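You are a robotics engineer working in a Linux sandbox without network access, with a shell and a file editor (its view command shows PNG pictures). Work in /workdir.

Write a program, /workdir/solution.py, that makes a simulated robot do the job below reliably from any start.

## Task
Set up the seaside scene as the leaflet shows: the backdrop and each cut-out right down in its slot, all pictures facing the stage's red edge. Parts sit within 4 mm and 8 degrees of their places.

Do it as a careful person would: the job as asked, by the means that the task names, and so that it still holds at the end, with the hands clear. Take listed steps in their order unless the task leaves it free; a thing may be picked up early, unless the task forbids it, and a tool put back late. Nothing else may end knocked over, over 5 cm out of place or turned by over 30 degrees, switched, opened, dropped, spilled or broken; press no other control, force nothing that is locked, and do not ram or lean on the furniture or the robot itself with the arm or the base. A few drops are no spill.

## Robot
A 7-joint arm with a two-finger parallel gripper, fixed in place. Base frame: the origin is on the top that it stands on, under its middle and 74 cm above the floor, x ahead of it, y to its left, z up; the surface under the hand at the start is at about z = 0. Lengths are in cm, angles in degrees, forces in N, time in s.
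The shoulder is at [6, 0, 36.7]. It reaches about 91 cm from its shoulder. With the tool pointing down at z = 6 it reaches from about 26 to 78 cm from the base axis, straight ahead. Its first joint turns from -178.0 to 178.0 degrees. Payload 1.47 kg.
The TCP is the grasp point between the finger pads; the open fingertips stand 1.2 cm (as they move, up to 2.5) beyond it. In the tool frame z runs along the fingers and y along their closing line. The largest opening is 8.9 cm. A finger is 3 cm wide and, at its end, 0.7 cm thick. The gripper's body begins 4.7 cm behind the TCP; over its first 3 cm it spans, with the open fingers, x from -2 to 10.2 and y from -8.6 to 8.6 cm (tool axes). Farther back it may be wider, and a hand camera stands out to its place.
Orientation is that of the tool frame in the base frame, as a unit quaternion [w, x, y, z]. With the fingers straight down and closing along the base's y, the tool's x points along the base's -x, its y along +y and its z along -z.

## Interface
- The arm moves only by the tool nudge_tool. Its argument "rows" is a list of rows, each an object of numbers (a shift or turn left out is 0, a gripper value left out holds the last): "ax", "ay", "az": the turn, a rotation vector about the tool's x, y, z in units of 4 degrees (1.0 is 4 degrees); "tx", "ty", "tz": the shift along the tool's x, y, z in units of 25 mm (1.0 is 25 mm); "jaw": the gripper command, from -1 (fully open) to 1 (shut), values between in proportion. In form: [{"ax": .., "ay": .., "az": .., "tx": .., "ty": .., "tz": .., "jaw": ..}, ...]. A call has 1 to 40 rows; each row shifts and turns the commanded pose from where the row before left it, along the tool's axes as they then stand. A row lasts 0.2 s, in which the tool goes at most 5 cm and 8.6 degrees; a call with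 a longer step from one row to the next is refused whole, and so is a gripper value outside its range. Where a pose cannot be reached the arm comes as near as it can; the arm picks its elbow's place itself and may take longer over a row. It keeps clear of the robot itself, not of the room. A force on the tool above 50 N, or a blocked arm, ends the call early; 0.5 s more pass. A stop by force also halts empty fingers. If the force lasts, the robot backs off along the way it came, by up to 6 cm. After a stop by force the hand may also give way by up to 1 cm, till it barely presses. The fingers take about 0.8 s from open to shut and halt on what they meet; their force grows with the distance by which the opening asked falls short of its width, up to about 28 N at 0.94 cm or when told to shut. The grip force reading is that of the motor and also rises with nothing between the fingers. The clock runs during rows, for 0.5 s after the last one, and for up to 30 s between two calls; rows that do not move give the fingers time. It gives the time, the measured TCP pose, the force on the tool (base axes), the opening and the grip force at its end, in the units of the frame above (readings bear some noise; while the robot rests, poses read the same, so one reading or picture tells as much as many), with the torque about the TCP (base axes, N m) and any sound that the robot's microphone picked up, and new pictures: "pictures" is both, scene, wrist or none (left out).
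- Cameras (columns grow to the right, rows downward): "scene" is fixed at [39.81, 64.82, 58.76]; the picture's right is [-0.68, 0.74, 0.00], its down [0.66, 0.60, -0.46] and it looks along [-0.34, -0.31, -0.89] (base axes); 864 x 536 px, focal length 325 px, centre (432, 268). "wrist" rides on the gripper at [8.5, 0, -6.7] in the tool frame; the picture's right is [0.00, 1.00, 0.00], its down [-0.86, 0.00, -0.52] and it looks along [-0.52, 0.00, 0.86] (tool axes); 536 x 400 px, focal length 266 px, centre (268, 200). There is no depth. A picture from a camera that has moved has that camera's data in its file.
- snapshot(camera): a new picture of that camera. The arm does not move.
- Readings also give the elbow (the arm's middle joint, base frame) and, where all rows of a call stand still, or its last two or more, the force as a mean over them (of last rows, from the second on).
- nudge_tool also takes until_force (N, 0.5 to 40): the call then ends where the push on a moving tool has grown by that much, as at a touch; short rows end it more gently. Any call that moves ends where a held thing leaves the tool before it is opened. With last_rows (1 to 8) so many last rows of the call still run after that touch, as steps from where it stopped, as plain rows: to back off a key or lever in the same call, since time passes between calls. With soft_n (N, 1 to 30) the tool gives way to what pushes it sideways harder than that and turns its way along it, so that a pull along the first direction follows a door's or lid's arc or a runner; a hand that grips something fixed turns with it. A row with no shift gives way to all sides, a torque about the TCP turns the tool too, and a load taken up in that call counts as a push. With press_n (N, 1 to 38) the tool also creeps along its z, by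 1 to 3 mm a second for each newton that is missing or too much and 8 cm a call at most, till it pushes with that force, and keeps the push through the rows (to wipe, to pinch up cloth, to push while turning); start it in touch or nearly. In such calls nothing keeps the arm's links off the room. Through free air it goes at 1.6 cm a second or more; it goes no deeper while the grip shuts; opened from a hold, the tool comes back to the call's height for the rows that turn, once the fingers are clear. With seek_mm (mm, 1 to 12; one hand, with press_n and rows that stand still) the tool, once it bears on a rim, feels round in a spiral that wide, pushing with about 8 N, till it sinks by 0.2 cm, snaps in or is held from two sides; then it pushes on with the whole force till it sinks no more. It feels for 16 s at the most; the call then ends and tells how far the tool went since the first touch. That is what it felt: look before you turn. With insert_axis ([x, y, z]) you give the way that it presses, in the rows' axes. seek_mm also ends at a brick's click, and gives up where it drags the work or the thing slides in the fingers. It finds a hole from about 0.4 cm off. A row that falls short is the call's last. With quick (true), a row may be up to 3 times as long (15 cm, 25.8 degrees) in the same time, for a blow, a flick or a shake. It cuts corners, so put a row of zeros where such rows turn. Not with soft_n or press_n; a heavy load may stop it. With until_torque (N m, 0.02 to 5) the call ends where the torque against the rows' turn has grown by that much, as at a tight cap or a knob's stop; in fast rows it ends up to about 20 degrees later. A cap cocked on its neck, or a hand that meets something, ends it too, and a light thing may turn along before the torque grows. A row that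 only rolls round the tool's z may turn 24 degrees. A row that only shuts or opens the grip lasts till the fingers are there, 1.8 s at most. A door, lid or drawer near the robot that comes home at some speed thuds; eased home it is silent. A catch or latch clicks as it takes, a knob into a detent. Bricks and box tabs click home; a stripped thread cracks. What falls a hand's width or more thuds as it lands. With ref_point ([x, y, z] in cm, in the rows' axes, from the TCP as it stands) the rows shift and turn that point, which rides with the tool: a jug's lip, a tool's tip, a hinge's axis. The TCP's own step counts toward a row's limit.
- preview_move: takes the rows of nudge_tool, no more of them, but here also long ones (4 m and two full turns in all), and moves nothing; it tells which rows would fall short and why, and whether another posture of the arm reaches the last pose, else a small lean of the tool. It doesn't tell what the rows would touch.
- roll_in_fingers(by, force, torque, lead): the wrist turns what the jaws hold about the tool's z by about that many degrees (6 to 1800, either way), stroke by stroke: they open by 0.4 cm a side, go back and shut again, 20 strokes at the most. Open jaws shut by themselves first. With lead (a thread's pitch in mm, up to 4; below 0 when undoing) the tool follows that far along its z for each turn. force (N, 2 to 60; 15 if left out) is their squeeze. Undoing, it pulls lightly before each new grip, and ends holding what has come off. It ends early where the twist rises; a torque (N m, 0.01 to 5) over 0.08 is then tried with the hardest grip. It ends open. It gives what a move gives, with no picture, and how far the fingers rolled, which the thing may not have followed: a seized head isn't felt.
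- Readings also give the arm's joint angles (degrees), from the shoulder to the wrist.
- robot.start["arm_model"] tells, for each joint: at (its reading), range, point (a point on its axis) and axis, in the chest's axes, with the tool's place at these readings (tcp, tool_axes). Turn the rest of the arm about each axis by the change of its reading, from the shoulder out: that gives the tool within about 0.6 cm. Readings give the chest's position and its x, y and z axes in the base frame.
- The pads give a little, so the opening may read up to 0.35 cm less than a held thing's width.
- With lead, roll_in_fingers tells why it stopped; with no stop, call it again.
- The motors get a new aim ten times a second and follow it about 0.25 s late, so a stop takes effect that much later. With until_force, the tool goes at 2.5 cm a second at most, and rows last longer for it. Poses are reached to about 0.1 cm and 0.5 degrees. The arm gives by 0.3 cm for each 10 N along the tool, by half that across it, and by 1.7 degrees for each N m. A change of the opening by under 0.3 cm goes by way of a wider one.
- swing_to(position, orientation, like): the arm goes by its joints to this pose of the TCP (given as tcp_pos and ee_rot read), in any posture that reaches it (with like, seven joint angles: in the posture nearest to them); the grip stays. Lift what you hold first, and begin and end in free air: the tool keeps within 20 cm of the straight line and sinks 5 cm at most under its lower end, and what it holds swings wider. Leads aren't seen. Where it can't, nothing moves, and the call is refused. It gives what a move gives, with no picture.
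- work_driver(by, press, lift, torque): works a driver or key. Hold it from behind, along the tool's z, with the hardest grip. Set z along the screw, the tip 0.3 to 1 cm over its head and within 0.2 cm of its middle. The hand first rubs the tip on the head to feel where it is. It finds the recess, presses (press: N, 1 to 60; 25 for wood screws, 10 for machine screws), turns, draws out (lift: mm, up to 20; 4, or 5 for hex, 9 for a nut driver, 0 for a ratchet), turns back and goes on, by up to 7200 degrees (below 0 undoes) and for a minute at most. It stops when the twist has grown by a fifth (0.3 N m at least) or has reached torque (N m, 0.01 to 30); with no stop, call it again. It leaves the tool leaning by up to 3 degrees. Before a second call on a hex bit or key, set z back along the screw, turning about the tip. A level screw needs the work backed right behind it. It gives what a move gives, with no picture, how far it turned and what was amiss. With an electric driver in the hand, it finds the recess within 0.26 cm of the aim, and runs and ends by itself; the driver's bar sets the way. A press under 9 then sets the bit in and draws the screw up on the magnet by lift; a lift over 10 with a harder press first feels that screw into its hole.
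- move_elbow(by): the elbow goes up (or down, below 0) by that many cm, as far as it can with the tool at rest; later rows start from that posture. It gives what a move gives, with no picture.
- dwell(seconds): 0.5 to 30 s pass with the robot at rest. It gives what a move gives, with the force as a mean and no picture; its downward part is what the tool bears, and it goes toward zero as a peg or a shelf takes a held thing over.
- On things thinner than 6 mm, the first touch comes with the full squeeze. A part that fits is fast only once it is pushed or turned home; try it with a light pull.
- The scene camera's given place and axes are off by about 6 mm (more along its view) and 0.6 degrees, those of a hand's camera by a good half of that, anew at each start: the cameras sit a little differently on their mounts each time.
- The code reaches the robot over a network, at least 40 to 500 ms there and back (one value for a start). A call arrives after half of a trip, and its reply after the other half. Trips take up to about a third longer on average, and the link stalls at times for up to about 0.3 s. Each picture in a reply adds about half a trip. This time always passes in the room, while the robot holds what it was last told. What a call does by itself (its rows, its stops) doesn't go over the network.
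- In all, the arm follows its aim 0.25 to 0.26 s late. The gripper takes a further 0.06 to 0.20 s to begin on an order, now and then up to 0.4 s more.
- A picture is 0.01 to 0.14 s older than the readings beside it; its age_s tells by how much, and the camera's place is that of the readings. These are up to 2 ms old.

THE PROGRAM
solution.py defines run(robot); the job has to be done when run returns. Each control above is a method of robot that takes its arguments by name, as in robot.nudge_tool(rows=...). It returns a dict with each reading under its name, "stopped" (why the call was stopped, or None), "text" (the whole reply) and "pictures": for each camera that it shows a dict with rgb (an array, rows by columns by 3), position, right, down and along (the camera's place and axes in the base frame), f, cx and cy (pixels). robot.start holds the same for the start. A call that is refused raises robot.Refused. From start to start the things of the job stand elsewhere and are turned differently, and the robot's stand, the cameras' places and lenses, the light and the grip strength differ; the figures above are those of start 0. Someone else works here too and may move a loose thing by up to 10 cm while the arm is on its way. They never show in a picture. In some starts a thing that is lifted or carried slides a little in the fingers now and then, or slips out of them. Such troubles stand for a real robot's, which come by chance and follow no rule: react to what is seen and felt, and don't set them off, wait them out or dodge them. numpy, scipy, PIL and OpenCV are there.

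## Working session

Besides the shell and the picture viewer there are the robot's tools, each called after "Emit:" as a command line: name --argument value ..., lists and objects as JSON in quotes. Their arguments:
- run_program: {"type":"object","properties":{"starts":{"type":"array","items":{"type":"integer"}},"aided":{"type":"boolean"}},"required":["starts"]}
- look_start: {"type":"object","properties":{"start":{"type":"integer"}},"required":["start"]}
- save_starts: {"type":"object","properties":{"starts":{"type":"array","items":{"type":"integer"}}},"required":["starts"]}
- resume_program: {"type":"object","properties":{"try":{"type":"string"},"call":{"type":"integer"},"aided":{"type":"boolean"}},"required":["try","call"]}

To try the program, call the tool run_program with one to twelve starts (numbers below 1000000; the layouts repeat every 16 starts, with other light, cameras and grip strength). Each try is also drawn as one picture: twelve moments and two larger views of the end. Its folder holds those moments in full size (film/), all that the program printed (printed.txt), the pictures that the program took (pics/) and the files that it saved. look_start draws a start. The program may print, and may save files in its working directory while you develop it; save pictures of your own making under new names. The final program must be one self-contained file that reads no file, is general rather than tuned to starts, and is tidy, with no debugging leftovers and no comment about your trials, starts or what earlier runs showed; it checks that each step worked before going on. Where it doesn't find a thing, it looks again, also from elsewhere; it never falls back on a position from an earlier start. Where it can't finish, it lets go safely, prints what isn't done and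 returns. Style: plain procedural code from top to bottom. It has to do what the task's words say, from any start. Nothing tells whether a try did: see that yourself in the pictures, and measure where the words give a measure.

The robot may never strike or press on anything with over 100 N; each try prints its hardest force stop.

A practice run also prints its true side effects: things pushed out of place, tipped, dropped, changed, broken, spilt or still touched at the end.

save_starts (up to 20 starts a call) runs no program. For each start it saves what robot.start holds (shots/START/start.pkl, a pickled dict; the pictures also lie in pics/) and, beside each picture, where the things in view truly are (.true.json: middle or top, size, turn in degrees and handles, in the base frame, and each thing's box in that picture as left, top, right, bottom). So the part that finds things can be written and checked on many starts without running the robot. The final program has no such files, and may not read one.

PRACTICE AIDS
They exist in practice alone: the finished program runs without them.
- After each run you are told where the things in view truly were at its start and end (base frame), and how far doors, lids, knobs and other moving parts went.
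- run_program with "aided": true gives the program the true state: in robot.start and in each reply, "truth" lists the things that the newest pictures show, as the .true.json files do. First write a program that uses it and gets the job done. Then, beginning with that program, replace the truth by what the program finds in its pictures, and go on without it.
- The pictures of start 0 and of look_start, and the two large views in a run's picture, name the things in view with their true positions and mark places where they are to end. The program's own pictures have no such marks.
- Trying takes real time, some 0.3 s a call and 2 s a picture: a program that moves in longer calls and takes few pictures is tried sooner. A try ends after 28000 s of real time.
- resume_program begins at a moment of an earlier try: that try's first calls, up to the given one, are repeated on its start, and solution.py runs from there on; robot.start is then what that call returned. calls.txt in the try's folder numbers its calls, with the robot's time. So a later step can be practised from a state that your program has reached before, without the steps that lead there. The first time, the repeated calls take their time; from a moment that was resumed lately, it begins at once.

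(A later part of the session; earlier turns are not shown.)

```bash
cd /workdir; cat dev/c_geom.py
```

```text
# ---------------------------------------------------------------- poses and shapes

def pose(shift=(0, 0, 0), turn=(0, 0, 0)):
    """The pose, or stack of poses, with this shift and this rotation vector."""
    shift, turn = np.broadcast_arrays(np.array(shift, float), np.array(turn, float))
    result = np.tile(np.eye(4), (*shift.shape[:-1], 1, 1))
    rotations = Rotation.from_rotvec(np.radians(turn).reshape(-1, 3)).as_matrix()
    result[..., :3, :3] = rotations.reshape(*shift.shape, 3)
    result[..., :3, 3] = shift
    return result


def apply(frame, points):
    return np.asarray(points) @ frame[:3, :3].T + frame[:3, 3]


def turn_of(frame):
    return np.degrees(Rotation.from_matrix(frame[..., :3, :3]).as_rotvec())


def heading(vector):
    return np.degrees(np.arctan2(vector[1], vector[0]))


def tilt(tool):
    """How far the fingers point away from straight down."""
    return np.degrees(np.arccos(np.clip(-tool[..., 2, 2], -1, 1)))


def raised(frame, by):
    return pose((0, 0, by)) @ frame


def pointing_down(yaw):
    return pose(turn=(0, 0, yaw)) @ np.diag([-1.0, 1, -1, 1])


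def between(start, goal, share):
    """The poses at these shares of the straight way from start to goal."""
    share = np.asarray(share, float)[..., None]
    result = start @ pose(turn=share * turn_of(inv(start) @ goal))
    result[..., :3, 3] += share * (goal[:3, 3] - start[:3, 3])
    return result


def path(start, goal, step):
    """Poses from start to goal, at most step cm and twice as many degrees apart."""
    change = inv(start) @ goal
    count = int(max(norm(change[:3, 3]) / step, norm(turn_of(change)) / (2 * step))) + 1
    return between(start, goal, np.linspace(0, 1, count + 1))


def shapes(text):
    """The coloured polygons of a print, in cm."""
    for entry in text.replace("\n", ";").split(";"):
        paint, *words = entry.split()
        points = np.array([word.split(",") for word in words if "," in word], float) / 10
        if words[0] == "|":
            points = np.vstack([points, points[::-1] * [-1, 1]])
        elif words[0] == "o":
            angles = np.linspace(0, 2 * np.pi, 16, endpoint=False)
            points = points[0] + points[1] * np.column_stack([np.cos(angles), np.sin(angles)])
        yield paint, points


def make_model(text, grain, tab):
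    """Turns a print into coloured sample points and outline points at each scale, and into boxes."""
    polygons = list(shapes(text))
    outline = polygons[0][1]
    low, high = outline.min(0), outline.max(0)
    picture = np.zeros((*np.int32((high - low)[::-1] * 20) + 1, 4), np.float32)
    for paint, points in polygons:
        cv2.fillPoly(picture, [np.int32(np.round((points - low) * 20))], (*PAINTS[paint], 1))
    inside = cv2.distanceTransform(np.pad(np.uint8(picture[..., 3]), 1), cv2.DIST_L2, 3)[1:-1, 1:-1]
    ring = np.vstack([outline, outline[:1]]) * [-1, 1]
    length = np.append(0, np.cumsum(norm(np.diff(ring, axis=0), axis=1)))

    def along_outline(places):
        return np.column_stack([np.interp(places, length, values, period=length[-1]) for values in ring.T])

    levels = []
    for blur, count in zip(grain * np.array(BLURS), (500, 120, 40)):
        soft = cv2.GaussianBlur(picture, (0, 0), 12 * blur)
        rows, cols = np.random.default_rng(0).permutation(np.argwhere(inside > 12 * blur))[:count].T
        places = np.linspace(0, length[-1], count // 4 + 12, endpoint=False)
        before, after = along_outline(places - blur), along_outline(places + blur)
        rim, normals = (before + after) / 2, (after - before)[:, ::-1] * [-1, 1]
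        keep = rim[:, 1] > 0.05
        levels.append(SimpleNamespace(
            blur=blur, points=np.float32((np.column_stack([cols, rows]) / 20 + low) * [-1, 1]),
            colours=soft[rows, cols, :3] / soft[rows, cols, 3:], rim=np.float32(rim[keep]),
            normals=np.float32(normals / norm(normals, axis=1, keepdims=True))[keep]))
    rim = along_outline(np.linspace(0, length[-1], 600))
    boxes = [(-THICK / 2, -tab, -TAB, THICK / 2, tab, 0)]
    cuts = np.linspace(0, high[1], 5)
    for bottom, top in zip(cuts, cuts[1:]):
        sides = rim[(rim[:, 1] >= bottom) & (rim[:, 1] <= top), 0]
        boxes.append((-THICK / 2, sides.min(), bottom, THICK / 2, sides.max(), top))
    return SimpleNamespace(levels=levels, rim=rim, boxes=np.array(boxes), tab=tab, height=high[1], grain=grain,
                           middle=np.array([0, 0, high[1] / 2]))


MODELS = {name: make_model(text, *((2, 10.0) if name == "backdrop" else (1, 1.4))) for name, text in PRINTS.items()}
STAGE = make_model("cream | 150,0 150,200; red | 145,2 145,10" + "".join(
    f"; shade o {10 * y},{10 * x + 100} {11 * half},6" for x, y, half in SLOTS), 3, 0)
STAGE_PRINT = pose((-10, 0, -THICK / 2), (0, 90, 0))        # where that print lies in the stage's frame


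# ---------------------------------------------------------------- clearance

def fingertip(gap):
    """How far the fingertips stand beyond the TCP at this opening."""
    return np.sqrt(5.5 ** 2 - (gap / 2 - 0.9) ** 2) - 3


def hand_boxes(gap):
    """Two fingers, then links, knuckles, body, plug, camera and wrist, as corners in the tool's frame."""
    tip, half, knuckle = fingertip(gap), gap / 2, 5.3 + 0.38 * gap
    return np.array([
        (-1.5, half, tip - 3.8, 1.5, half + 1.2, tip), (-1.5, -half - 1.2, tip - 3.8, 1.5, -half, tip),
        (-1.5, -half - 2.8, -5, 1.5, half + 2.8, tip - 4.2), (-0.8, -knuckle, -9, 0.8, knuckle, tip - 6.05),
        (-3, -5.3, -16, 3, 5.3, -4.7), (-5.8, -2, -13, 0, 2, -7.8), (0, -1.6, -12, 10.8, 1.6, -6),
        (-5, -5, -28, 5, 5, -15)])


def solids(frame, corners):
    """Boxes with these corners in that frame, as their poses and half sizes."""
    corners = np.array(corners, float)
    return frame @ pose((corners[:, :3] + corners[:, 3:]) / 2), (corners[:, 3:] - corners[:, :3]) / 2


def joined(groups):
    return tuple(np.concatenate(items) for items in zip(*groups))


def obstacles(job, without=None, floor=BOARD):
    """The floor, the stage, the racks and the parts, and the space behind the work, where the hand must not go."""
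    groups = [solids(job.stage, [(-99, -99, -20, 99, 99, floor), (-10, -15, -9, 10, 15, 0), (21, -99, -9, 99, 99, 60)])]
    for name, rack in job.racks.items():
        half = MODELS[name].tab + 2.3
        groups.append(solids(rack, [(-1.1, -half, -9, 1.1, half, 0)]))
    groups += [solids(where, MODELS[name].boxes) for name, where in job.where.items() if name != without]
    return joined(groups)


def clearance(tools, moving, fixed):
    """For each pose of the tool, the least distance between the boxes that ride with it and the fixed ones."""
    result = []
    for tool in np.reshape(tools, (-1, 4, 4)):
        relative = inv(tool @ moving[0])[:, None] @ fixed[0]
        axes, offset = relative[..., :3, :3], relative[..., :3, 3]
        ours = abs(offset) - moving[1][:, None] - np.einsum("abij,bj->abi", abs(axes), fixed[1])
        theirs = abs(np.einsum("abij,abi->abj", axes, offset)) - fixed[1] - np.einsum("abij,ai->abj", abs(axes), moving[1])
        result.append(np.maximum(ours.max(-1), theirs.max(-1)).min())
    return np.array(result)


def route(job, start, goal, moving, fixed):
    """The lowest clear way from start to goal: straight, or through a lane between the rows. None if there is none."""
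    margin = min(0.8, clearance([start, goal], moving, fixed).min() - 0.1)
    turning = norm(turn_of(inv(start) @ goal)) > 20
    lanes = [] if turning else sorted(np.arange(-12, 12.0), key=lambda x: abs(x - (inv(job.stage) @ goal)[0, 3]))
    for rise in range(0, 22, 3):
        height = max(start[2, 3], goal[2, 3]) + rise
        first, last = (raised(end, height - end[2, 3]) for end in (start, goal))
        for lane in [None] + lanes:
            ways = [start, first, last, goal]
            if lane is not None:
                ways[2:2] = [pose((lane - (inv(job.stage) @ end)[0, 3]) * job.stage[:3, 0]) @ end for end in (first, last)]
            legs = [(a, b) for a, b in zip(ways, ways[1:]) if not np.allclose(a, b, atol=1e-3)]
            if all(clearance(tool, moving, fixed) > margin for a, b in legs[::-1] for tool in path(a, b, 1.5)):
                return [b for a, b in legs]
    return None


# ---------------------------------------------------------------- moving

def note(job, reply):
    w, x, y, z = reply["ee_rot"]
    job.tool = pose(reply["tcp_pos"], np.degrees(Rotation.from_quat([x, y, z, w]).as_rotvec()))
    job.gap, job.reply = reply["finger_gap"], reply


def rows_along(poses):
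    changes = inv(np.array(poses[:-1])) @ np.array(poses[1:])
    values = np.hstack([changes[:, :3, 3] / 2.5, turn_of(changes) / 4])
    return [dict(zip(("tx", "ty", "tz", "ax", "ay", "az"), row)) for row in values.tolist()]


def move(job, goal, step=4.0, rest=0, **options):
    """Moves straight to the goal, keeps track of the commanded pose, and tells whether the tool got there."""
    poses = path(job.aim, goal, step)
    if len(poses) > 38:
        poses = between(job.aim, goal, np.linspace(0, 1, 38))
    note(job, job.robot.nudge_tool(rows=rows_along(poses) + [{}] * rest, **options))
    arrived = not job.reply["stopped"] and norm(job.tool[:3, 3] - goal[:3, 3]) < 0.7
    trust = min(0.8, 0.35 + norm(goal[:3, 3] - job.aim[:3, 3]) / 30)
    job.aim = between(goal, job.tool, trust) if arrived else job.tool
    return arrived


def follow(job, ways, step=4.0):
    return all(move(job, way, step) for way in ways)


def set_gap(job, gap):
    note(job, job.robot.nudge_tool(rows=[{"jaw": float(np.clip(1 - 2 * gap / 8.9, -1, 1))}]))


def in_reach(job, ways):
    return job.robot.preview_move(rows=rows_along([job.aim] + list(ways)))["text"].startswith("every row is in reach")


def lift_elbow(job):
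    note(job, job.robot.move_elbow(by=30))
    job.aim = between(job.aim, job.tool, 0.7)
```

```bash
cd /workdir; cat dev/d_see.py
```

```text
# ---------------------------------------------------------------- looking

def newest_view(job):
    picture = job.reply["pictures"]["wrist"]
    camera = np.eye(4)
    camera[:3] = np.transpose([picture[key] for key in ("right", "down", "along", "position")])
    lens = np.array([[picture["f"], 0, picture["cx"] - 0.5], [0, picture["f"], picture["cy"] - 0.5], [0, 0, 1]])
    return SimpleNamespace(rgb=np.float32(picture["rgb"]), camera=camera, lens=lens, blurred={})


def look(job, target, bearing, elevation, distance, yaws=None):
    """A picture of the target, seen along this bearing from this far above the level; None if the arm can't take it."""
    sight = pose(turn=(0, 0, bearing))[:3, :3] @ [np.cos(np.radians(elevation)), 0, -np.sin(np.radians(elevation))]
    hand, fixed = solids(np.eye(4), hand_boxes(OPEN)), obstacles(job)
    goals = []
    for yaw in yaws or bearing + np.arange(-180, 180, 30):
        camera = pointing_down(yaw) @ job.camera
        ray = camera[:3, :3] @ [0, -np.sin(0.25), np.cos(0.25)]
        axis = np.cross(ray, sight)
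        camera = pose(turn=axis / (norm(axis) + 1e-9) * np.degrees(np.arccos(min(1, ray @ sight)))) @ camera
        camera[:3, 3] = target - distance * sight
        goals.append(camera @ inv(job.camera))
    goals.sort(key=lambda goal: norm(turn_of(inv(job.aim) @ goal)) + 1.5 * tilt(goal))
    for goal in goals[:4]:
        ways = route(job, job.aim, goal, hand, fixed) if clearance(goal, hand, fixed) > 2 else None
        if ways is not None and in_reach(job, ways + [goal]):
            if follow(job, ways[:-1]) and move(job, goal, rest=1, pictures="wrist"):
                return newest_view(job)
    return None


def look_round(job, target, directions, count, distance=24):
    """Pictures of the target from the first few of these bearings and elevations that the arm can take."""
    views = []
    for bearing, elevation in directions:
        view = look(job, target, bearing, elevation, distance) or look(job, target, bearing, elevation, distance + 8)
        views += [view] if view else []
        if len(views) == count:
            break
    return views


def colours_at(picture, pixels):
    """The picture's colours at homogeneous pixel positions, given as [row, axis, column]."""
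    depth = np.maximum(pixels[:, 2], 1)
    return cv2.remap(picture, np.float32(pixels[:, 0] / depth), np.float32(pixels[:, 1] / depth), cv2.INTER_LINEAR)


def colours_on_stage(job, view, points):
    to_pixels = view.lens @ (inv(view.camera @ job.mount) @ job.stage)[:3]
    return colours_at(view.rgb, np.swapaxes(apply(to_pixels, points), 1, 2))


def contrast(difference, hue, light):
    """The squared size of colour differences, in units of a change of hue and a change of brightness."""
    red, green, blue = np.moveaxis(difference, -1, 0)
    return ((red - green) ** 2 + (blue - green) ** 2) / np.float32(2 * hue ** 2) + ((red + green + blue) / (3 * light)) ** 2


def likeness(job, model, poses, views, level):
    """How well the pictures show the model at each pose, from 0 to 1: its print or bare back, and its outline."""
    if len(poses) > 2000:
        return np.concatenate([likeness(job, model, poses[i:i + 2000], views, level) for i in range(0, len(poses), 2000)])
    samples = model.levels[level]
    total, weights = np.zeros(len(poses)), 0.3
    for view in views:
        in_camera = inv(view.camera @ job.mount) @ poses
        eye = np.float32(-np.einsum("nij,ni->nj", in_camera[:, :3, :3], in_camera[:, :3, 3]))
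        right, down, depth = (in_camera[:, :3] @ np.append(model.middle, 1)).T
        beside_fingers = (down < 0.05 * depth) | (abs(right) > 0.15 * depth + 0.9 * down)
        seen = (abs(right) < 0.95 * depth) & (abs(down) < 0.7 * depth) & beside_fingers
        weight = seen * np.clip(3 * abs(eye[:, 0]) / norm(eye - model.middle, axis=1) - 0.4, 0, 1)
        seen = weight > 0
        if not seen.any():
            continue
        if samples.blur not in view.blurred:
            view.blurred[samples.blur] = cv2.GaussianBlur(view.rgb, (0, 0), 5 * samples.blur) / job.tint
        to_pixels, eye = np.float32(view.lens @ in_camera[seen, :3]), eye[seen]
        face = np.sign(eye[:, :1]) * THICK / 2

        def colours(points, plane):
            pixels = to_pixels[..., 1:3] @ points.T + to_pixels[..., 3:] + to_pixels[..., :1] * plane[:, None]
            return colours_at(view.blurred[samples.blur], pixels)

        found = colours(samples.points, face)
        wanted = np.where(face[:, None] < 0, samples.colours, np.float32(PAINTS["wood"]))
        error = found * (wanted.mean((1, 2)) / (found.mean((1, 2)) + 1))[:, None, None] - wanted
        paint = (1 / (1 + contrast(error, np.where(face < 0, 22, 10), 55))).mean(1)
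        wall_shows = eye[:, 1:] @ samples.normals.T > (samples.rim * samples.normals).sum(1)
        inner, outer = (colours(samples.rim + np.float32(side * samples.blur) * samples.normals, np.where(wall_shows, -face, face))
                        for side in (-0.8, 0.8))
        edge = 1 - (1 / (1 + contrast(np.log((inner + 8) / (outer + 8)), 0.06, 0.25))).mean(1)
        total[seen] += weight[seen] * paint * edge
        weights = weights + weight
    return total / weights


def best_pose(job, model, poses, views, freedom, schedule, pivot=(0, 0, 0)):
    """Keeps the likeliest poses and improves them by ever smaller random steps; gives the best and its likeness."""
    poses, pivot = np.reshape(poses, (-1, 4, 4)), pose(pivot)
    for level, keep, tries, step in schedule:
        poses = poses[np.argsort(-likeness(job, model, poses, views, level))[:keep]]
        for size in (step, 0.8 * step, 0.65 * step, 0.5 * step):
            steps = job.random.normal(size=(len(poses), tries, 6)) * size * np.array(freedom)
            steps[:, 0] = 0
            trials = poses[:, None] @ pivot @ pose(steps[..., :3], steps[..., 3:]) @ inv(pivot)
            scores = likeness(job, model, trials.reshape(-1, 4, 4), views, level).reshape(-1, tries)
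            poses = trials[np.arange(len(poses)), scores.argmax(1)]
    return poses[scores.max(1).argmax()], scores.max()


def grid(*axes):
    return np.array(list(product(*axes)), float)


# ---------------------------------------------------------------- finding the stage

def stage_edges():
    """Points on the slots' mouths and on the stage's rim, and for each the direction from light to dark."""
    edges = [(10, y, 0, 1, 0, 0) for y in range(-14, 15, 2)]
    for side in (-1, 1):
        edges += [(x, 15 * side, 0, 0, side, 0) for x in range(-8, 10, 2)]
        for x, y, half in SLOTS:
            edges += [(x + 0.55 * side, y + d, 0, -side, 0, 0) for d in np.linspace(0.6 - half, half - 0.6, int(half) + 2)]
            edges += [(x + d, y + half * side, 0, 0, -side, 0) for d in (-0.15, 0.15)]
    return np.hsplit(np.array(edges, float), 2)


def fit_stage(job, views, calibrate=False):
    """Fits the stage's place to its edges in the pictures, and with calibrate the camera's seat on the hand too.

    Tells whether the edges agree; if they don't, nothing is changed.
    """
    points, normals = stage_edges()
    trial = SimpleNamespace(stage=job.stage, mount=job.mount)
    for reach in (0.9, 0.6, 0.3, 0.3):
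        offsets = np.arange(-reach - 0.1, reach + 0.11, 0.025)
        sightings = []
        for view in views:
            colours = colours_on_stage(trial, view, points[:, None] + offsets[:, None] * normals[:, None]) / job.tint
            light = colours[..., :2].mean(-1)
            drop = light[:, :-8] - light[:, 8:]
            peak, size = drop.argmax(1), drop.max(1)
            bright = colours[np.arange(len(peak)), peak] + 1
            cream = contrast(np.log(bright / PAINTS["cream"]), 0.15, 99) < 1
            good = cream & (size > 0.2 * bright[:, 1]) & (light.min(1) > 5) & (peak > 0) & (peak < drop.shape[1] - 1)
            weights = np.maximum(drop - 0.7 * size[:, None], 1e-9) * (abs(np.arange(drop.shape[1]) - peak[:, None]) < 8)
            found = points + normals * (weights @ offsets[4:-4] / weights.sum(1))[:, None]
            sightings.append((view, good, apply(inv(view.camera @ trial.mount) @ trial.stage, found[good])))

        def changed(x):
            extra = x[4:] * calibrate
            return trial.stage @ pose((x[0], x[1], extra[0]), (0, 0, x[2])), trial.mount @ pose(extra[1:4], extra[4:])

        def misses(x):
            stage, mount = changed(x)
            result = [0.01 * x]
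            for view, good, rays in sightings:
                camera = inv(stage) @ view.camera @ mount
                rays = rays @ camera[:3, :3].T
                hits = camera[:3, 3] - rays * camera[2, 3] / rays[:, 2:]
                result.append(((hits - points[good]) * normals[good]).sum(1) - x[3])
            return np.concatenate(result)

        solution = least_squares(misses, np.zeros(11), loss="cauchy", f_scale=reach / 8)
        trial.stage, trial.mount = changed(solution.x)
    agree = abs(solution.fun[11:]) < (0.08 if job.calibrated or calibrate else 0.25)
    across = np.concatenate([normals[good, 0] == 0 for _, good, _ in sightings])
    if min((agree & across).sum(), (agree & ~across).sum()) < 8 or agree.mean() < 0.6:
        return False
    for name in job.seated:
        job.where[name] = trial.stage @ inv(job.stage) @ job.where[name]
    job.stage, job.mount = trial.stage, trial.mount
    return True


def spot_stage(job, view, around):
    """Searches one picture for the stage, turned any way, and tells whether it is there."""
    places = grid(np.arange(-40, 41, 1.5), np.arange(-40, 41, 1.5), [0], np.arange(0, 360, 8))
    poses = pose(places[:, :3] + around, places[:, 3:] * [0, 0, 1]) @ STAGE_PRINT
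    found, score = best_pose(job, STAGE, poses, [view], (0, 1, 1, 4, 0, 0), [(2, 300, 12, 0.8), (1, 30, 30, 0.4), (0, 3, 60, 0.2)], STAGE.middle)
    if score < 0.25:
        return False
    found = found @ inv(STAGE_PRINT)
    for name in job.seated:
        job.where[name] = found @ inv(job.stage) @ job.where[name]
    job.stage = found
    return True


def find_stage(job):
    """Looks down at the table, ever farther round the robot, till the stage shows."""
    first = heading(job.tool[:2, 3])
    for swing in (0, -30, 30, -60, 60, -90, 90, -120, -150):
        target = apply(pose(turn=(0, 0, first + swing)), (45, 0, -TABLE))
        view = look(job, target, first + swing, 85, 42)
        if view:
            pixels = view.rgb[::4, ::4].reshape(-1, 3) + 1
            white = np.median(pixels[pixels.min(1) >= np.percentile(pixels.min(1), 80)], axis=0)
            job.tint = np.float32(white / white[1])
            if spot_stage(job, view, target) and calibrate_camera(job):
                return True
    return False


def calibrate_camera(job):
    """Views the stage from several sides, to learn its place, the camera's true seat and the colour of the light."""
    front, views = heading(job.stage[:3, 0]), []
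    for bearing, elevation, yaw in [(0, 85, 0), (25, 70, 25), (-135, 72, -40), (-100, 68, -150), (-25, 60, -90)]:
        view = look(job, job.stage[:3, 3], front + bearing, elevation, 27, [front + yaw, front + yaw / 2 - 40])
        if view and (views or spot_stage(job, view, job.stage[:3, 3])):
            views.append(view)
    if len(views) < 3 or not fit_stage(job, views, calibrate=True):
        return False
    bare = grid((-4.5, 0.5, 5.5), range(-12, 13, 2), [0])[None]
    cream = np.concatenate([colours_on_stage(job, view, bare)[0] for view in views]) + 1
    job.tint = np.float32(np.median(cream / cream[:, 1:2], axis=0) * PAINTS["cream"][1] / PAINTS["cream"])
    job.calibrated = True
    return True


def check_stage(job, views):
    """Follows the stage, which is loose, and searches for it if it is no longer where it was."""
    if views and fit_stage(job, views):
        return True
    for bearing, elevation in [(0, 75), (-60, 65), (60, 65)]:
        view = look(job, job.stage[:3, 3], heading(job.stage[:3, 0]) + bearing, elevation, 34)
        if view and (fit_stage(job, [view]) or spot_stage(job, view, job.stage[:3, 3]) and fit_stage(job, [view])):
            return True
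    return False


# ---------------------------------------------------------------- finding the parts

SURE = 0.22
FINE = [(1, 5, 40, 0.25), (0, 1, 120, 0.08), (0, 1, 120, 0.03)]


def find_racks(job):
    """Finds the parts where they stand on either side of the stage, looking again from elsewhere for any that is missing."""
    front, views = heading(job.stage[:3, 0]), []
    standing = job.stage @ pose(grid(np.arange(-20, 24, 0.6), np.arange(-40, 40, 0.6), [RACK]))
    for spot, turn, elevation in [(24, 0, 45), (-24, -35, 45), (24, 35, 40), (-24, -55, 35), (0, 0, 45), (-24, 0, 55), (32, 10, 55)]:
        target = apply(job.stage, (2, spot, 3))
        views += look_round(job, target, [(front + turn, elevation), (front + turn + np.sign(spot) * 20, elevation)], 1, 30)
        for name, model in MODELS.items():
            if name not in job.where and views:
                found, score = best_pose(job, model, standing, views[-1:], (1, 1, 0, 0, 0, 0), [(2, 60, 10, 0.4)] + FINE[:2])
                if score > SURE:
                    job.where[name] = job.racks[name] = found
        if len(job.where) == len(MODELS):
            return


def face_views(job, name, where):
    """Two pictures of the part's printed side if it stands, or of the side that is up if it lies."""
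    facing = where[:3, 0] * (-1 if where[2, 0] > 0.3 else 1)
    bearing, steep = heading(facing), abs(facing[2]) > 0.7
    turns = [(0, 40), (30, 58), (-30, 58), (-40, 35), (40, 35), (-55, 45), (55, 45), (0, 65), (-65, 30), (65, 30)]
    directions = [(heading(job.stage[:3, 0]) + turn, 65) for turn in (0, -100, 100, 180, -50, 50)] if steep else \
        [(bearing + turn, elevation) for turn, elevation in turns]
    return look_round(job, apply(where, MODELS[name].middle), directions, 2, 20 + 4 * MODELS[name].grain)


def measure(job, name, where, views):
    """The part's pose near the given one. If it stood upright and the pictures allow that, it is taken to stand so still."""
    model = MODELS[name]
    near = where @ pose(grid((-0.6, 0, 0.6), (-0.6, 0, 0.6), [0]))
    plain, plain_score = best_pose(job, model, near, views, (1, 1, 0, 0, 0, 0), FINE)
    free, score = best_pose(job, model, plain, views, (1, 1, 1, 12, 12, 12), FINE + FINE[1:], model.middle)
    return (plain, plain_score) if where[2, 2] > 0.9999 and plain_score > 0.88 * score else (free, score)


def any_poses(job, model, around, radius, count=500000):
    """Random poses in which a fallen part may have come to rest near that point: flat, aslant or on edge."""
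    random = job.random
    slant = random.normal(size=(count, 3)) * [1, 1, 0] * random.choice([0, 15, 55], (count, 1))
    poses = pose(turn=slant) @ pose(turn=random.uniform(0, 360, (count, 1)) * [0, 0, 1])
    poses = poses @ pose(turn=random.choice([-90, 90], (count, 1)) * [0, 1, 0])
    corners = np.vstack([model.rim[::30], [(-model.tab, -TAB), (model.tab, -TAB)]])
    lowest = (poses[:, 2, 1:3] @ corners.T).min(1) - abs(poses[:, 2, 0]) * THICK / 2
    poses[:, :2, 3] = around[:2] + random.uniform(-radius, radius, (count, 2)) - poses[:, :2, :3] @ model.middle
    poses[:, 2, 3] = job.stage[2, 3] + random.choice([0, 0, RACK, -TAB, BOARD, BOARD, TABLE], count) - lowest
    return poses


def search(job, name, around):
    """Searches for a part that is not where it was, in any pose and ever farther afield; tells whether it was found."""
    model, front = MODELS[name], heading(job.stage[:3, 0])
    for dx, dy in [(0, 0), (-4, 12), (-4, -12), (-14, 0), (10, 0), (-4, 26), (-4, -26)]:
        target = np.append(around[:2], job.stage[2, 3]) + job.stage[:3, :3] @ (dx, dy, 0)
        directions = [(front + turn, elevation) for turn, elevation in [(0, 48), (-90, 72), (90, 68), (-45, 55), (45, 55), (180, 80)]]
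        views = look_round(job, target, directions, 3, 30)
        if views:
            poses = np.concatenate([any_poses(job, model, target, 11), [slot @ pose(turn=(0, 0, turn)) for slot in slots(job) for turn in (0, 180)]])
            schedule = [(2, 3000, 10, 0.5), (1, 300, 20, 0.3), (1, 30, 60, 0.15), (0, 4, 150, 0.08)]
            found, score = best_pose(job, model, poses, views, (1, 1, 1, 12, 12, 12), schedule, model.middle)
            if score > SURE:
                job.where[name] = found
                if locate(job, name):
                    return True
    job.where.pop(name, None)
    return False


def locate(job, name):
    """Looks closely at the part where it was last seen; tells whether it is there."""
    views = face_views(job, name, job.where[name])
    found, score = measure(job, name, job.where[name], views)
    if score > SURE:
        job.where[name] = found
    return score > SURE


def slots(job):
    return [job.stage @ pose((x, y, 0)) for x, y, _ in SLOTS] + list(job.racks.values())


def place_of(job, name):
    return job.stage @ pose((*LEAFLET[name], 0))


def is_seated(job, name):
    """Looks whether the part stands right down in its slot."""
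    views = face_views(job, name, place_of(job, name))
    check_stage(job, views)
    place = place_of(job, name)
    found, score = best_pose(job, MODELS[name], place, views, (1, 1, 1, 12, 12, 12), FINE + FINE[1:], MODELS[name].middle)
    _, seated_score = best_pose(job, MODELS[name], place, views, (0, 0.3, 0, 0, 10, 0), FINE[1:])
    error = inv(place) @ found
    seated = score > SURE and (seated_score > 0.93 * score or norm(error[1:3, 3]) < 0.25 and norm(turn_of(error)) < 5)
    job.where[name] = place if seated else found
    return seated
```

```bash
cd /workdir; cat dev/e_act.py dev/z_dev.py
```

```text
# ---------------------------------------------------------------- planning a grip

def face_grips(model):
    """Grips with a pad on either face: the tool's pose in the part's frame, the width held, and a cost."""
    points = model.levels[0].points
    area = np.prod(model.boxes[1:, 4:] - model.boxes[1:, 1:3], axis=1).sum()
    reach = model.rim[:, 0].max()
    spots = grid(np.unique(np.round([0, -0.4 * reach, 0.4 * reach, -0.8 * reach, 0.8 * reach], 1)), np.arange(model.height + 0.7, 0.9, -0.35))
    for (y, z), roll, yaw in product(spots, (0, 12, -12, 24, -24, 35, -35, 45, -45, 60, -60, 90, -90, 135, -135, 180), (-90, 90)):
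        grip = pose((0, y, z), (roll, 0, 0)) @ pointing_down(yaw) @ pose((0, 0, -0.6))
        across, _, ahead = apply(inv(grip), np.column_stack([0 * points[:, 0], points])).T
        under_pads = (abs(across) < 1.5) & (ahead < 2.4)
        if under_pads.any() and ahead[under_pads].min() < 0.6 and ahead[abs(across) < 3].min() > -1.7:
            overlap = min(2.4 - ahead[under_pads].min(), 3.6)
            yield grip, THICK, 25 * (3.6 - overlap) + 20 * abs(y) / reach + 60 * max(0, 0.4 - under_pads.mean() * area / 5), (y, roll, yaw)


def edge_grips(model):
    """Grips across the part's width with the fingertips, for a part that lies."""
    heights = model.rim[:, 1]
    for z, slant, side, yaw in product(np.arange(1.0, model.height - 1, 0.25), (0, 15, 25, 35, 45, 55), (-1, 1), (0, 180)):
        band = min(1.5, 0.25 / np.sin(np.radians(slant + 1)))
        touched, swept = (model.rim[abs(heights - z) < window, 0] for window in (min(band, 0.4), band + 0.35))
        width = np.ptp(touched)
        if np.ptp(swept) < width + 0.08 and 1.5 < width < 7:
            turn = pose(turn=(0, side * (90 - slant), 0)) @ pointing_down(yaw)
            corner = np.array([1.5 * np.sign(-side * turn[0, 0]) * (slant > 0), 0, fingertip(width)])
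            tips = (-side * (THICK / 2 - 0.08), (touched.min() + touched.max()) / 2, z - band * (slant > 0))
            yield pose(tips) @ turn @ pose(-corner), width, 150 + 8 * abs(z - model.height / 2), (slant, side, yaw)


def plan(job, name, goals):
    """The best way to take the part and stand it in one of these slots; None if there is none."""
    model, where = MODELS[name], job.where[name]
    lowest = (inv(job.stage) @ where @ solids(np.eye(4), model.boxes)[0])[:, 2, 3].min()
    fixed = obstacles(job, name, TABLE if lowest < BOARD - 0.2 else BOARD)
    itself = solids(where, model.boxes)
    options = []
    for grip, width, cost, kind in list(face_grips(model)) + (list(edge_grips(model)) if where[2, 2] < 0.9 else []):
        taking = tilt(where @ grip)
        for index, goal in enumerate(goals):
            putting = tilt(goal @ grip)
            if taking < 65 and putting < 80:
                turning = norm(turn_of(inv(job.aim) @ goal @ grip)) + norm(turn_of(inv(where) @ goal))
                options.append((cost + 0.7 * (taking + putting) + 0.2 * turning + 3 * index, grip, width, goal, (index, *kind)))
    options.sort(key=lambda option: option[0])
    failed = []
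    for _, grip, width, goal, kind in options:
        gap = width + 1.0
        hand, take, held = solids(np.eye(4), hand_boxes(gap)), where @ grip, inv(grip)
        approach = take @ pose((0, 0, -5.5 if width == THICK else -3))
        if failed.count(kind) > 1 or len(failed) > 80 or clearance(path(approach, take, 2), hand, fixed).min() < (0.4 if width == THICK else 0):
            continue
        if width > THICK and clearance(take, (hand[0][2:], hand[1][2:]), itself) < 0.2:
            continue
        depths = [d for d in (TAB, 1.1, 0.85, 0.6) if clearance(raised(goal, TAB - d) @ grip, hand, fixed) > 0.45]
        if not depths or depths[0] < TAB and model.tab > 2:
            continue
        load = joined([hand, solids(held, model.boxes)])
        lifted, hover = raised(take, max(3, job.stage[2, 3] + TAB + 2.5 - where[2, 3])), raised(goal, TAB + 2.5) @ grip
        coming = route(job, job.aim, approach, hand, joined([fixed, itself]))
        carrying = route(job, lifted, hover, load, fixed)
        put = raised(goal, TAB - depths[0]) @ grip
        if coming is not None and carrying is not None and in_reach(job, coming + [take, lifted] + carrying + [put, put @ pose((0, 0, -5))]):
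            return SimpleNamespace(coming=coming, take=take, lifted=lifted, carrying=carrying, held=held, width=width, gap=gap, goal=goal, depth=depths[0])
        failed.append(kind)
    return None


# ---------------------------------------------------------------- taking and putting

def holds(job, way):
    return abs(job.gap - way.width) < (0.25 if way.width == THICK else 0.7)


def take(job, name, way):
    """Grips the part and draws it up; tells whether it is in the fingers."""
    if not follow(job, way.coming):
        return False
    set_gap(job, way.gap)
    move(job, way.take @ pose((0, 0, -4.5 if way.width == THICK else -2)))
    if not move(job, way.take, 0.5, until_force=4):
        if norm(job.tool[:3, 3] - way.take[:3, 3]) > 0.5:
            return False
        move(job, job.tool @ pose((0, 0, fingertip(way.gap) - fingertip(way.width) - 0.05)))
    held = inv(job.tool) @ job.where[name]
    set_gap(job, 0)
    if not holds(job, way):
        return False
    way.held[[0, 2], 3] = held[[0, 2], 3]
    way.held[:3, :3] = (pose(turn=turn_of(held @ inv(way.held)) * [0, 1, 0]) @ way.held)[:3, :3]
    return move(job, raised(way.take, 2), 0.5, until_force=15) and move(job, way.lifted, 2) and holds(job, way)


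def lower(job, way, part, depth):
    """Lowers the held part from the given pose till it touches or has gone that far; gives the part's pose there."""
    move(job, raised(part, -depth) @ inv(way.held), 0.3, until_force=5)
    return job.tool @ way.held


def feel_tab(job, model, way, slot):
    """Touches the bare top beside the slot with each corner of the tab, to learn how the part has slid in the fingers."""
    corner, heights = model.tab - 0.2, []
    swing = 12 if model.tab < 2 else 7
    for side in (-1, 1):
        part = slot @ pose((-1.2 if slot[2, 3] > job.stage[2, 3] - 0.1 else -0.75, 0, 2.5 + corner * np.sin(np.radians(swing)) * 2), (-side * swing, 0, 0)) @ pose((0, 0, TAB))
        if not (move(job, part @ inv(way.held), 2) and holds(job, way)):
            return
        touched = lower(job, way, part, 3.5 + corner * np.sin(np.radians(swing)))
        heights.append(apply(inv(slot) @ touched, (0, side * corner, -TAB))[2])
        move(job, raised(job.tool, 1.5), 1)
    angle = np.clip(np.degrees((heights[0] - heights[1]) / (2 * corner)), -12, 12)
    pads = pose(apply(inv(way.held), (0, 0, 1)))
    if holds(job, way):
        way.held = way.held @ pose((0, 0, -np.mean(heights))) @ pads @ pose(turn=(angle, 0, 0)) @ inv(pads)


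def insert(job, name, way):
    """Brings the tab down into the slot, trying beside it if it bears on the rim; tells whether it went in."""
    model, on_stage = MODELS[name], way.goal[2, 3] > job.stage[2, 3] - 0.1
    spot = inv(job.stage) @ way.goal
    beside = [(0, 0), (0, 0), (0, 0.35), (0, -0.35), (0.3, 0), (-0.3, 0), (0, 0.7), (0, -0.7), (0.3, 0.4), (-0.3, -0.4),
              (0.3, -0.4), (-0.3, 0.4), (0.6, 0), (-0.6, 0), (0, 1.05), (0, -1.05)]
    for attempt, (dx, dy) in enumerate(beside):
        if on_stage:
            move(job, raised(job.stage @ spot, TAB + 2.5) @ inv(way.held), 2, rest=1, pictures="wrist")
            fit_stage(job, [newest_view(job)])
        slot = job.stage @ spot if on_stage else way.goal
        above = slot @ pose((dx, dy, TAB + 2.2))
        if not (move(job, above @ inv(way.held), 2) and holds(job, way)):
            return False
        depth = TAB - (inv(slot) @ lower(job, way, above, 2.2 + way.depth))[2, 3]
        if not holds(job, way):
            return False
        if depth > min(way.depth - 0.2, 1.0):
            job.where[name] = slot
            return True
        move(job, raised(job.tool, max(depth, 0) + 2), 1)
        if attempt == 0 or abs(depth) > 0.35:
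            feel_tab(job, model, way, slot)
    return False


def let_go(job, way):
    """Eases the fingers so that the part settles between them, opens them and draws the hand back."""
    set_gap(job, way.width + 0.35)
    note(job, job.robot.dwell(seconds=0.5))
    set_gap(job, way.gap)
    move(job, job.aim @ pose((0, 0, -5)), 1.5, until_force=10)
    move(job, raised(job.aim, 3), 2)
    set_gap(job, OPEN)


def bring(job, name):
    """One attempt to move the part to its slot, or to a spare slot from which it can be gripped better."""
    lift_elbow(job)
    taken = [where[:3, 3] for other, where in job.where.items() if other != name] + [job.where[name][:3, 3]]
    spare = [slot for slot in slots(job) if min(norm(slot[:3, 3] - taken, axis=1)) > 2]
    spare.sort(key=lambda slot: norm(slot[:3, 3] - job.where[name][:3, 3]))
    way = plan(job, name, [place_of(job, name)]) or plan(job, name, [slot @ pose(turn=(0, 0, turn)) for slot in spare for turn in (0, 180)])
    if way is None:
        return None
    if take(job, name, way) and follow(job, way.carrying, 2.5) and insert(job, name, way):
        let_go(job, way)
        return way.goal[:3, 3]
    if holds(job, way):
        lower(job, way, job.tool @ way.held, 8)
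    let_go(job, way)
    return job.tool[:3, 3]


def set_up(job, name):
    """Finds the part, brings it to its slot and checks it there, again and again if it slips; tells whether it is seated."""
    around = job.stage[:3, 3]
    for _ in range(8):
        if not (name in job.where and locate(job, name) or search(job, name, around)):
            return False
        around = bring(job, name)
        if around is None:
            return False
        if norm(around[:2] - place_of(job, name)[:2, 3]) < 2 and is_seated(job, name):
            job.seated.add(name)
            return True
    return False


def run(robot):
    job = SimpleNamespace(robot=robot, random=np.random.default_rng(0), mount=np.eye(4), tint=np.ones(3, np.float32),
                          calibrated=False, stage=pose((99, 0, 3.3)), where={}, racks={}, seated=set())
    note(job, robot.start)
    job.aim = job.tool
    job.camera = inv(job.tool) @ newest_view(job).camera
    move(job, raised(job.tool, max(0, 36 - job.tool[2, 3])))
    set_gap(job, OPEN)
    if not find_stage(job):
        print("Not done: the stage was not found, so nothing was set up.")
        return
    find_racks(job)
    for name in LEAFLET:
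        set_up(job, name)
    move(job, raised(job.aim, 6))
    missing = [name for name in LEAFLET if name not in job.seated]
    print("Not done: " + ", ".join(missing) if missing else "The scene is set up.")


# ======== development tracing (not part of the final program)
import builtins, time, traceback
LOG = open('log.txt', 'w')
np.set_printoptions(precision=2, suppress=True, linewidth=200)
TRUTH = {}
def log(*a): builtins.print(*a, file=LOG, flush=True)
def fmt(m): return f"{m[:3, 3]} r{np.round(turn_of(m), 1)}"
def tru(name):
    t = next((t for n, t in TRUTH.items() if name in n), None)
    return '' if t is None else f"| true {t['centre']} yaw {t['yaw']} tilt {t['tilt']} foot {t['foot_top_z'][0]}"
def mid(name, m): return apply(m, (0, 0, (MODELS[name].height - TAB) / 2))
def wrap(fname, show):
    f = globals()[fname]
    def g(*a, **k):
        t = time.time(); r = f(*a, **k)
        s = show(r, *a, **k)
        if s is not None: log(f"[{CALLS[0]} t{a[0].reply['clock']:.0f} {time.time() - t:.0f}s] {fname} {s}")
        return r
    globals()[fname] = g
CALLS = [0]
class Counting:
    def __init__(self, robot): self._r = robot; self.start = robot.start; self.Refused = robot.Refused
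    def __getattr__(self, n):
        f = getattr(self._r, n)
        def g(**k):
            r = f(**k); CALLS[0] += 1
            for t in r.get('truth', []): TRUTH[t['name']] = t
            if n == 'preview_move' and not r['text'].startswith('every'): log('      preview', r['text'][:130])
            return r
        return g
wrap('move', lambda r, job, goal, *a, **k: None if r else f"STOP {job.tool[:3, 3]} want {goal[:3, 3]} F {job.reply['contact_force']} gap {job.gap} {(job.reply['stopped'] or '')[:70]}")
wrap('look', lambda r, job, target, b, e, d, *a: f"{target} b{b:.0f} e{e} d{d} {'tcp ' + str(job.tool[:3, 3]) if r else 'NONE'}")
wrap('fit_stage', lambda r, job, views, calibrate=False: f"{r} {fmt(job.stage)} {fmt(job.mount) if calibrate else ''} {tru('stage')[:30]}")
wrap('best_pose', lambda r, job, model, poses, views, *a: None if model is not STAGE and np.size(poses) > 1000 and np.size(poses) < 1e6 and r[1] < 0.17 else f"{next((n for n in MODELS if MODELS[n] is model), 'stage')} {fmt(r[0])} {r[1]:.3f}")
wrap('locate', lambda r, job, name: f"{name} {r} {mid(name, job.where[name])} {tru(name)}")
wrap('search', lambda r, job, name, around: f"{name} {r} around {around}")
wrap('plan', lambda r, job, name, goals: f"{name} {len(goals)} goals " + ('NONE' if r is None else f"grip {inv(r.held)[:3, 3]} w {r.width:.1f} tilt {tilt(r.take):.0f} depth {r.depth} goal {fmt(r.goal)} carry {[np.round(w[:3, 3], 1).tolist() for w in r.carrying]}"))
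wrap('take', lambda r, job, name, way: f"{name} {r} gap {job.gap}")
wrap('lower', lambda r, job, way, part, depth: f"{fmt(r)} gap {job.gap} F {job.reply['contact_force']} {tru(NOW[0])}")
wrap('feel_tab', lambda r, job, model, way, slot: f"FELT tab {apply(job.tool @ way.held, (0, 0, -TAB))} mid {mid(NOW[0], job.tool @ way.held)} r{turn_of(job.tool @ way.held)} {tru(NOW[0])}")
wrap('insert', lambda r, job, name, way: f"{name} {r}")
wrap('is_seated', lambda r, job, name: f"{name} {r} {tru(name)}")
NOW = ['']
_set_up = set_up
def set_up(job, name):
    NOW[0] = name; log('=====', name); r = _set_up(job, name); log('RESULT', name, r); return r
_run = run
def run(robot):
    try: _run(Counting(robot))
    except Exception: log(traceback.format_exc()); raise
```

Emit:
run_program --starts '[0,3]' --aided true

```text
start 0: the program ran to its end; ended at 508 s after 372 calls; force stops 0; side effects: none; picture: runs/015_start0/film.png
truly, at the start (base frame, cm): seaside backdrop middle [39.0, 61.0, 8.5], turned -90.0 degrees; lighthouse cut-out middle [29.5, 14.0, 6.8], turned -90.0 degrees; balloon cut-out middle [27.5, 64.5, 6.7], turned -90.0 degrees; pine tree cut-out middle [27.5, 72.0, 6.4], turned -90.0 degrees; sailing boat cut-out middle [29.5, 21.6, 5.5], turned -90.0 degrees; beach hut cut-out middle [19.5, 21.5, 5.0], turned -90.0 degrees; camper van cut-out middle [18.5, 64.5, 4.1], turned -90.0 degrees; sandcastle cut-out middle [19.5, 14.0, 4.2], turned -90.0 degrees; parasol cut-out middle [18.5, 72.0, 4.7], turned -90.0 degrees; slotted stage middle [24.0, 43.0, 2.2], turned -90.0 degrees; cut-out board middle [27.5, 43.0, 2.1], turned -90.0 degrees
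truly, at the end (base frame, cm): seaside backdrop middle [39.0, 61.0, 8.5], turned -90.0 degrees; lighthouse cut-out middle [27.0, 53.5, 7.4], turned -90.0 degrees; balloon cut-out middle [27.0, 39.5, 7.3], turned -90.0 degrees; pine tree cut-out middle [27.0, 32.5, 7.0], turned -90.0 degrees; sailing boat cut-out middle [22.0, 46.6, 6.1], turned -90.0 degrees; beach hut cut-out middle [22.0, 32.5, 5.6], turned -90.0 degrees; camper van cut-out middle [17.0, 53.5, 4.7], turned -90.0 degrees; sandcastle cut-out middle [17.0, 46.6, 4.8], turned -90.0 degrees; parasol cut-out middle [17.0, 39.5, 5.3], turned -90.0 degrees; slotted stage middle [24.0, 43.0, 2.2], turned -90.0 degrees; cut-out board middle [27.5, 43.0, 2.1], turned -90.0 degrees
Not done: backdrop

start 3: the program ran to its end; ended at 484 s after 679 calls; force stops 0; side effects: none; picture: runs/015_start3/film.png
truly, at the start (base frame, cm): seaside backdrop middle [39.0, 46.0, 8.5], turned -90.0 degrees; lighthouse cut-out middle [29.5, -1.0, 6.8], turned -90.0 degrees; balloon cut-out middle [27.5, 49.5, 6.7], turned -90.0 degrees; pine tree cut-out middle [27.5, 57.0, 6.4], turned -90.0 degrees; sailing boat cut-out middle [29.5, 6.6, 5.5], turned -90.0 degrees; beach hut cut-out middle [19.5, 6.5, 5.0], turned -90.0 degrees; camper van cut-out middle [18.5, 49.5, 4.1], turned -90.0 degrees; sandcastle cut-out middle [19.5, -1.0, 4.2], turned -90.0 degrees; parasol cut-out middle [18.5, 57.0, 4.7], turned -90.0 degrees; slotted stage middle [24.0, 28.0, 2.2], turned -90.0 degrees; cut-out board middle [27.5, 28.0, 2.1], turned -90.0 degrees
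truly, at the end (base frame, cm): seaside backdrop middle [39.0, 46.0, 8.5], turned -90.0 degrees; lighthouse cut-out middle [27.0, 38.5, 7.4], turned -90.0 degrees; balloon cut-out middle [27.0, 24.6, 7.3], turned -90.0 degrees; pine tree cut-out middle [27.0, 17.5, 7.0], turned -91.0 degrees; sailing boat cut-out middle [22.0, 31.6, 6.1], turned -90.0 degrees; beach hut cut-out middle [22.0, 17.5, 5.6], turned -90.0 degrees; camper van cut-out middle [17.0, 38.6, 4.7], turned -90.0 degrees; sandcastle cut-out middle [19.5, -1.0, 4.2], turned -90.0 degrees; parasol cut-out middle [17.0, 24.5, 5.3], turned -90.0 degrees; slotted stage middle [24.0, 28.0, 2.2], turned -90.0 degrees; cut-out board middle [27.5, 28.0, 2.1], turned -90.0 degrees
Not done: backdrop, sandcastle
```

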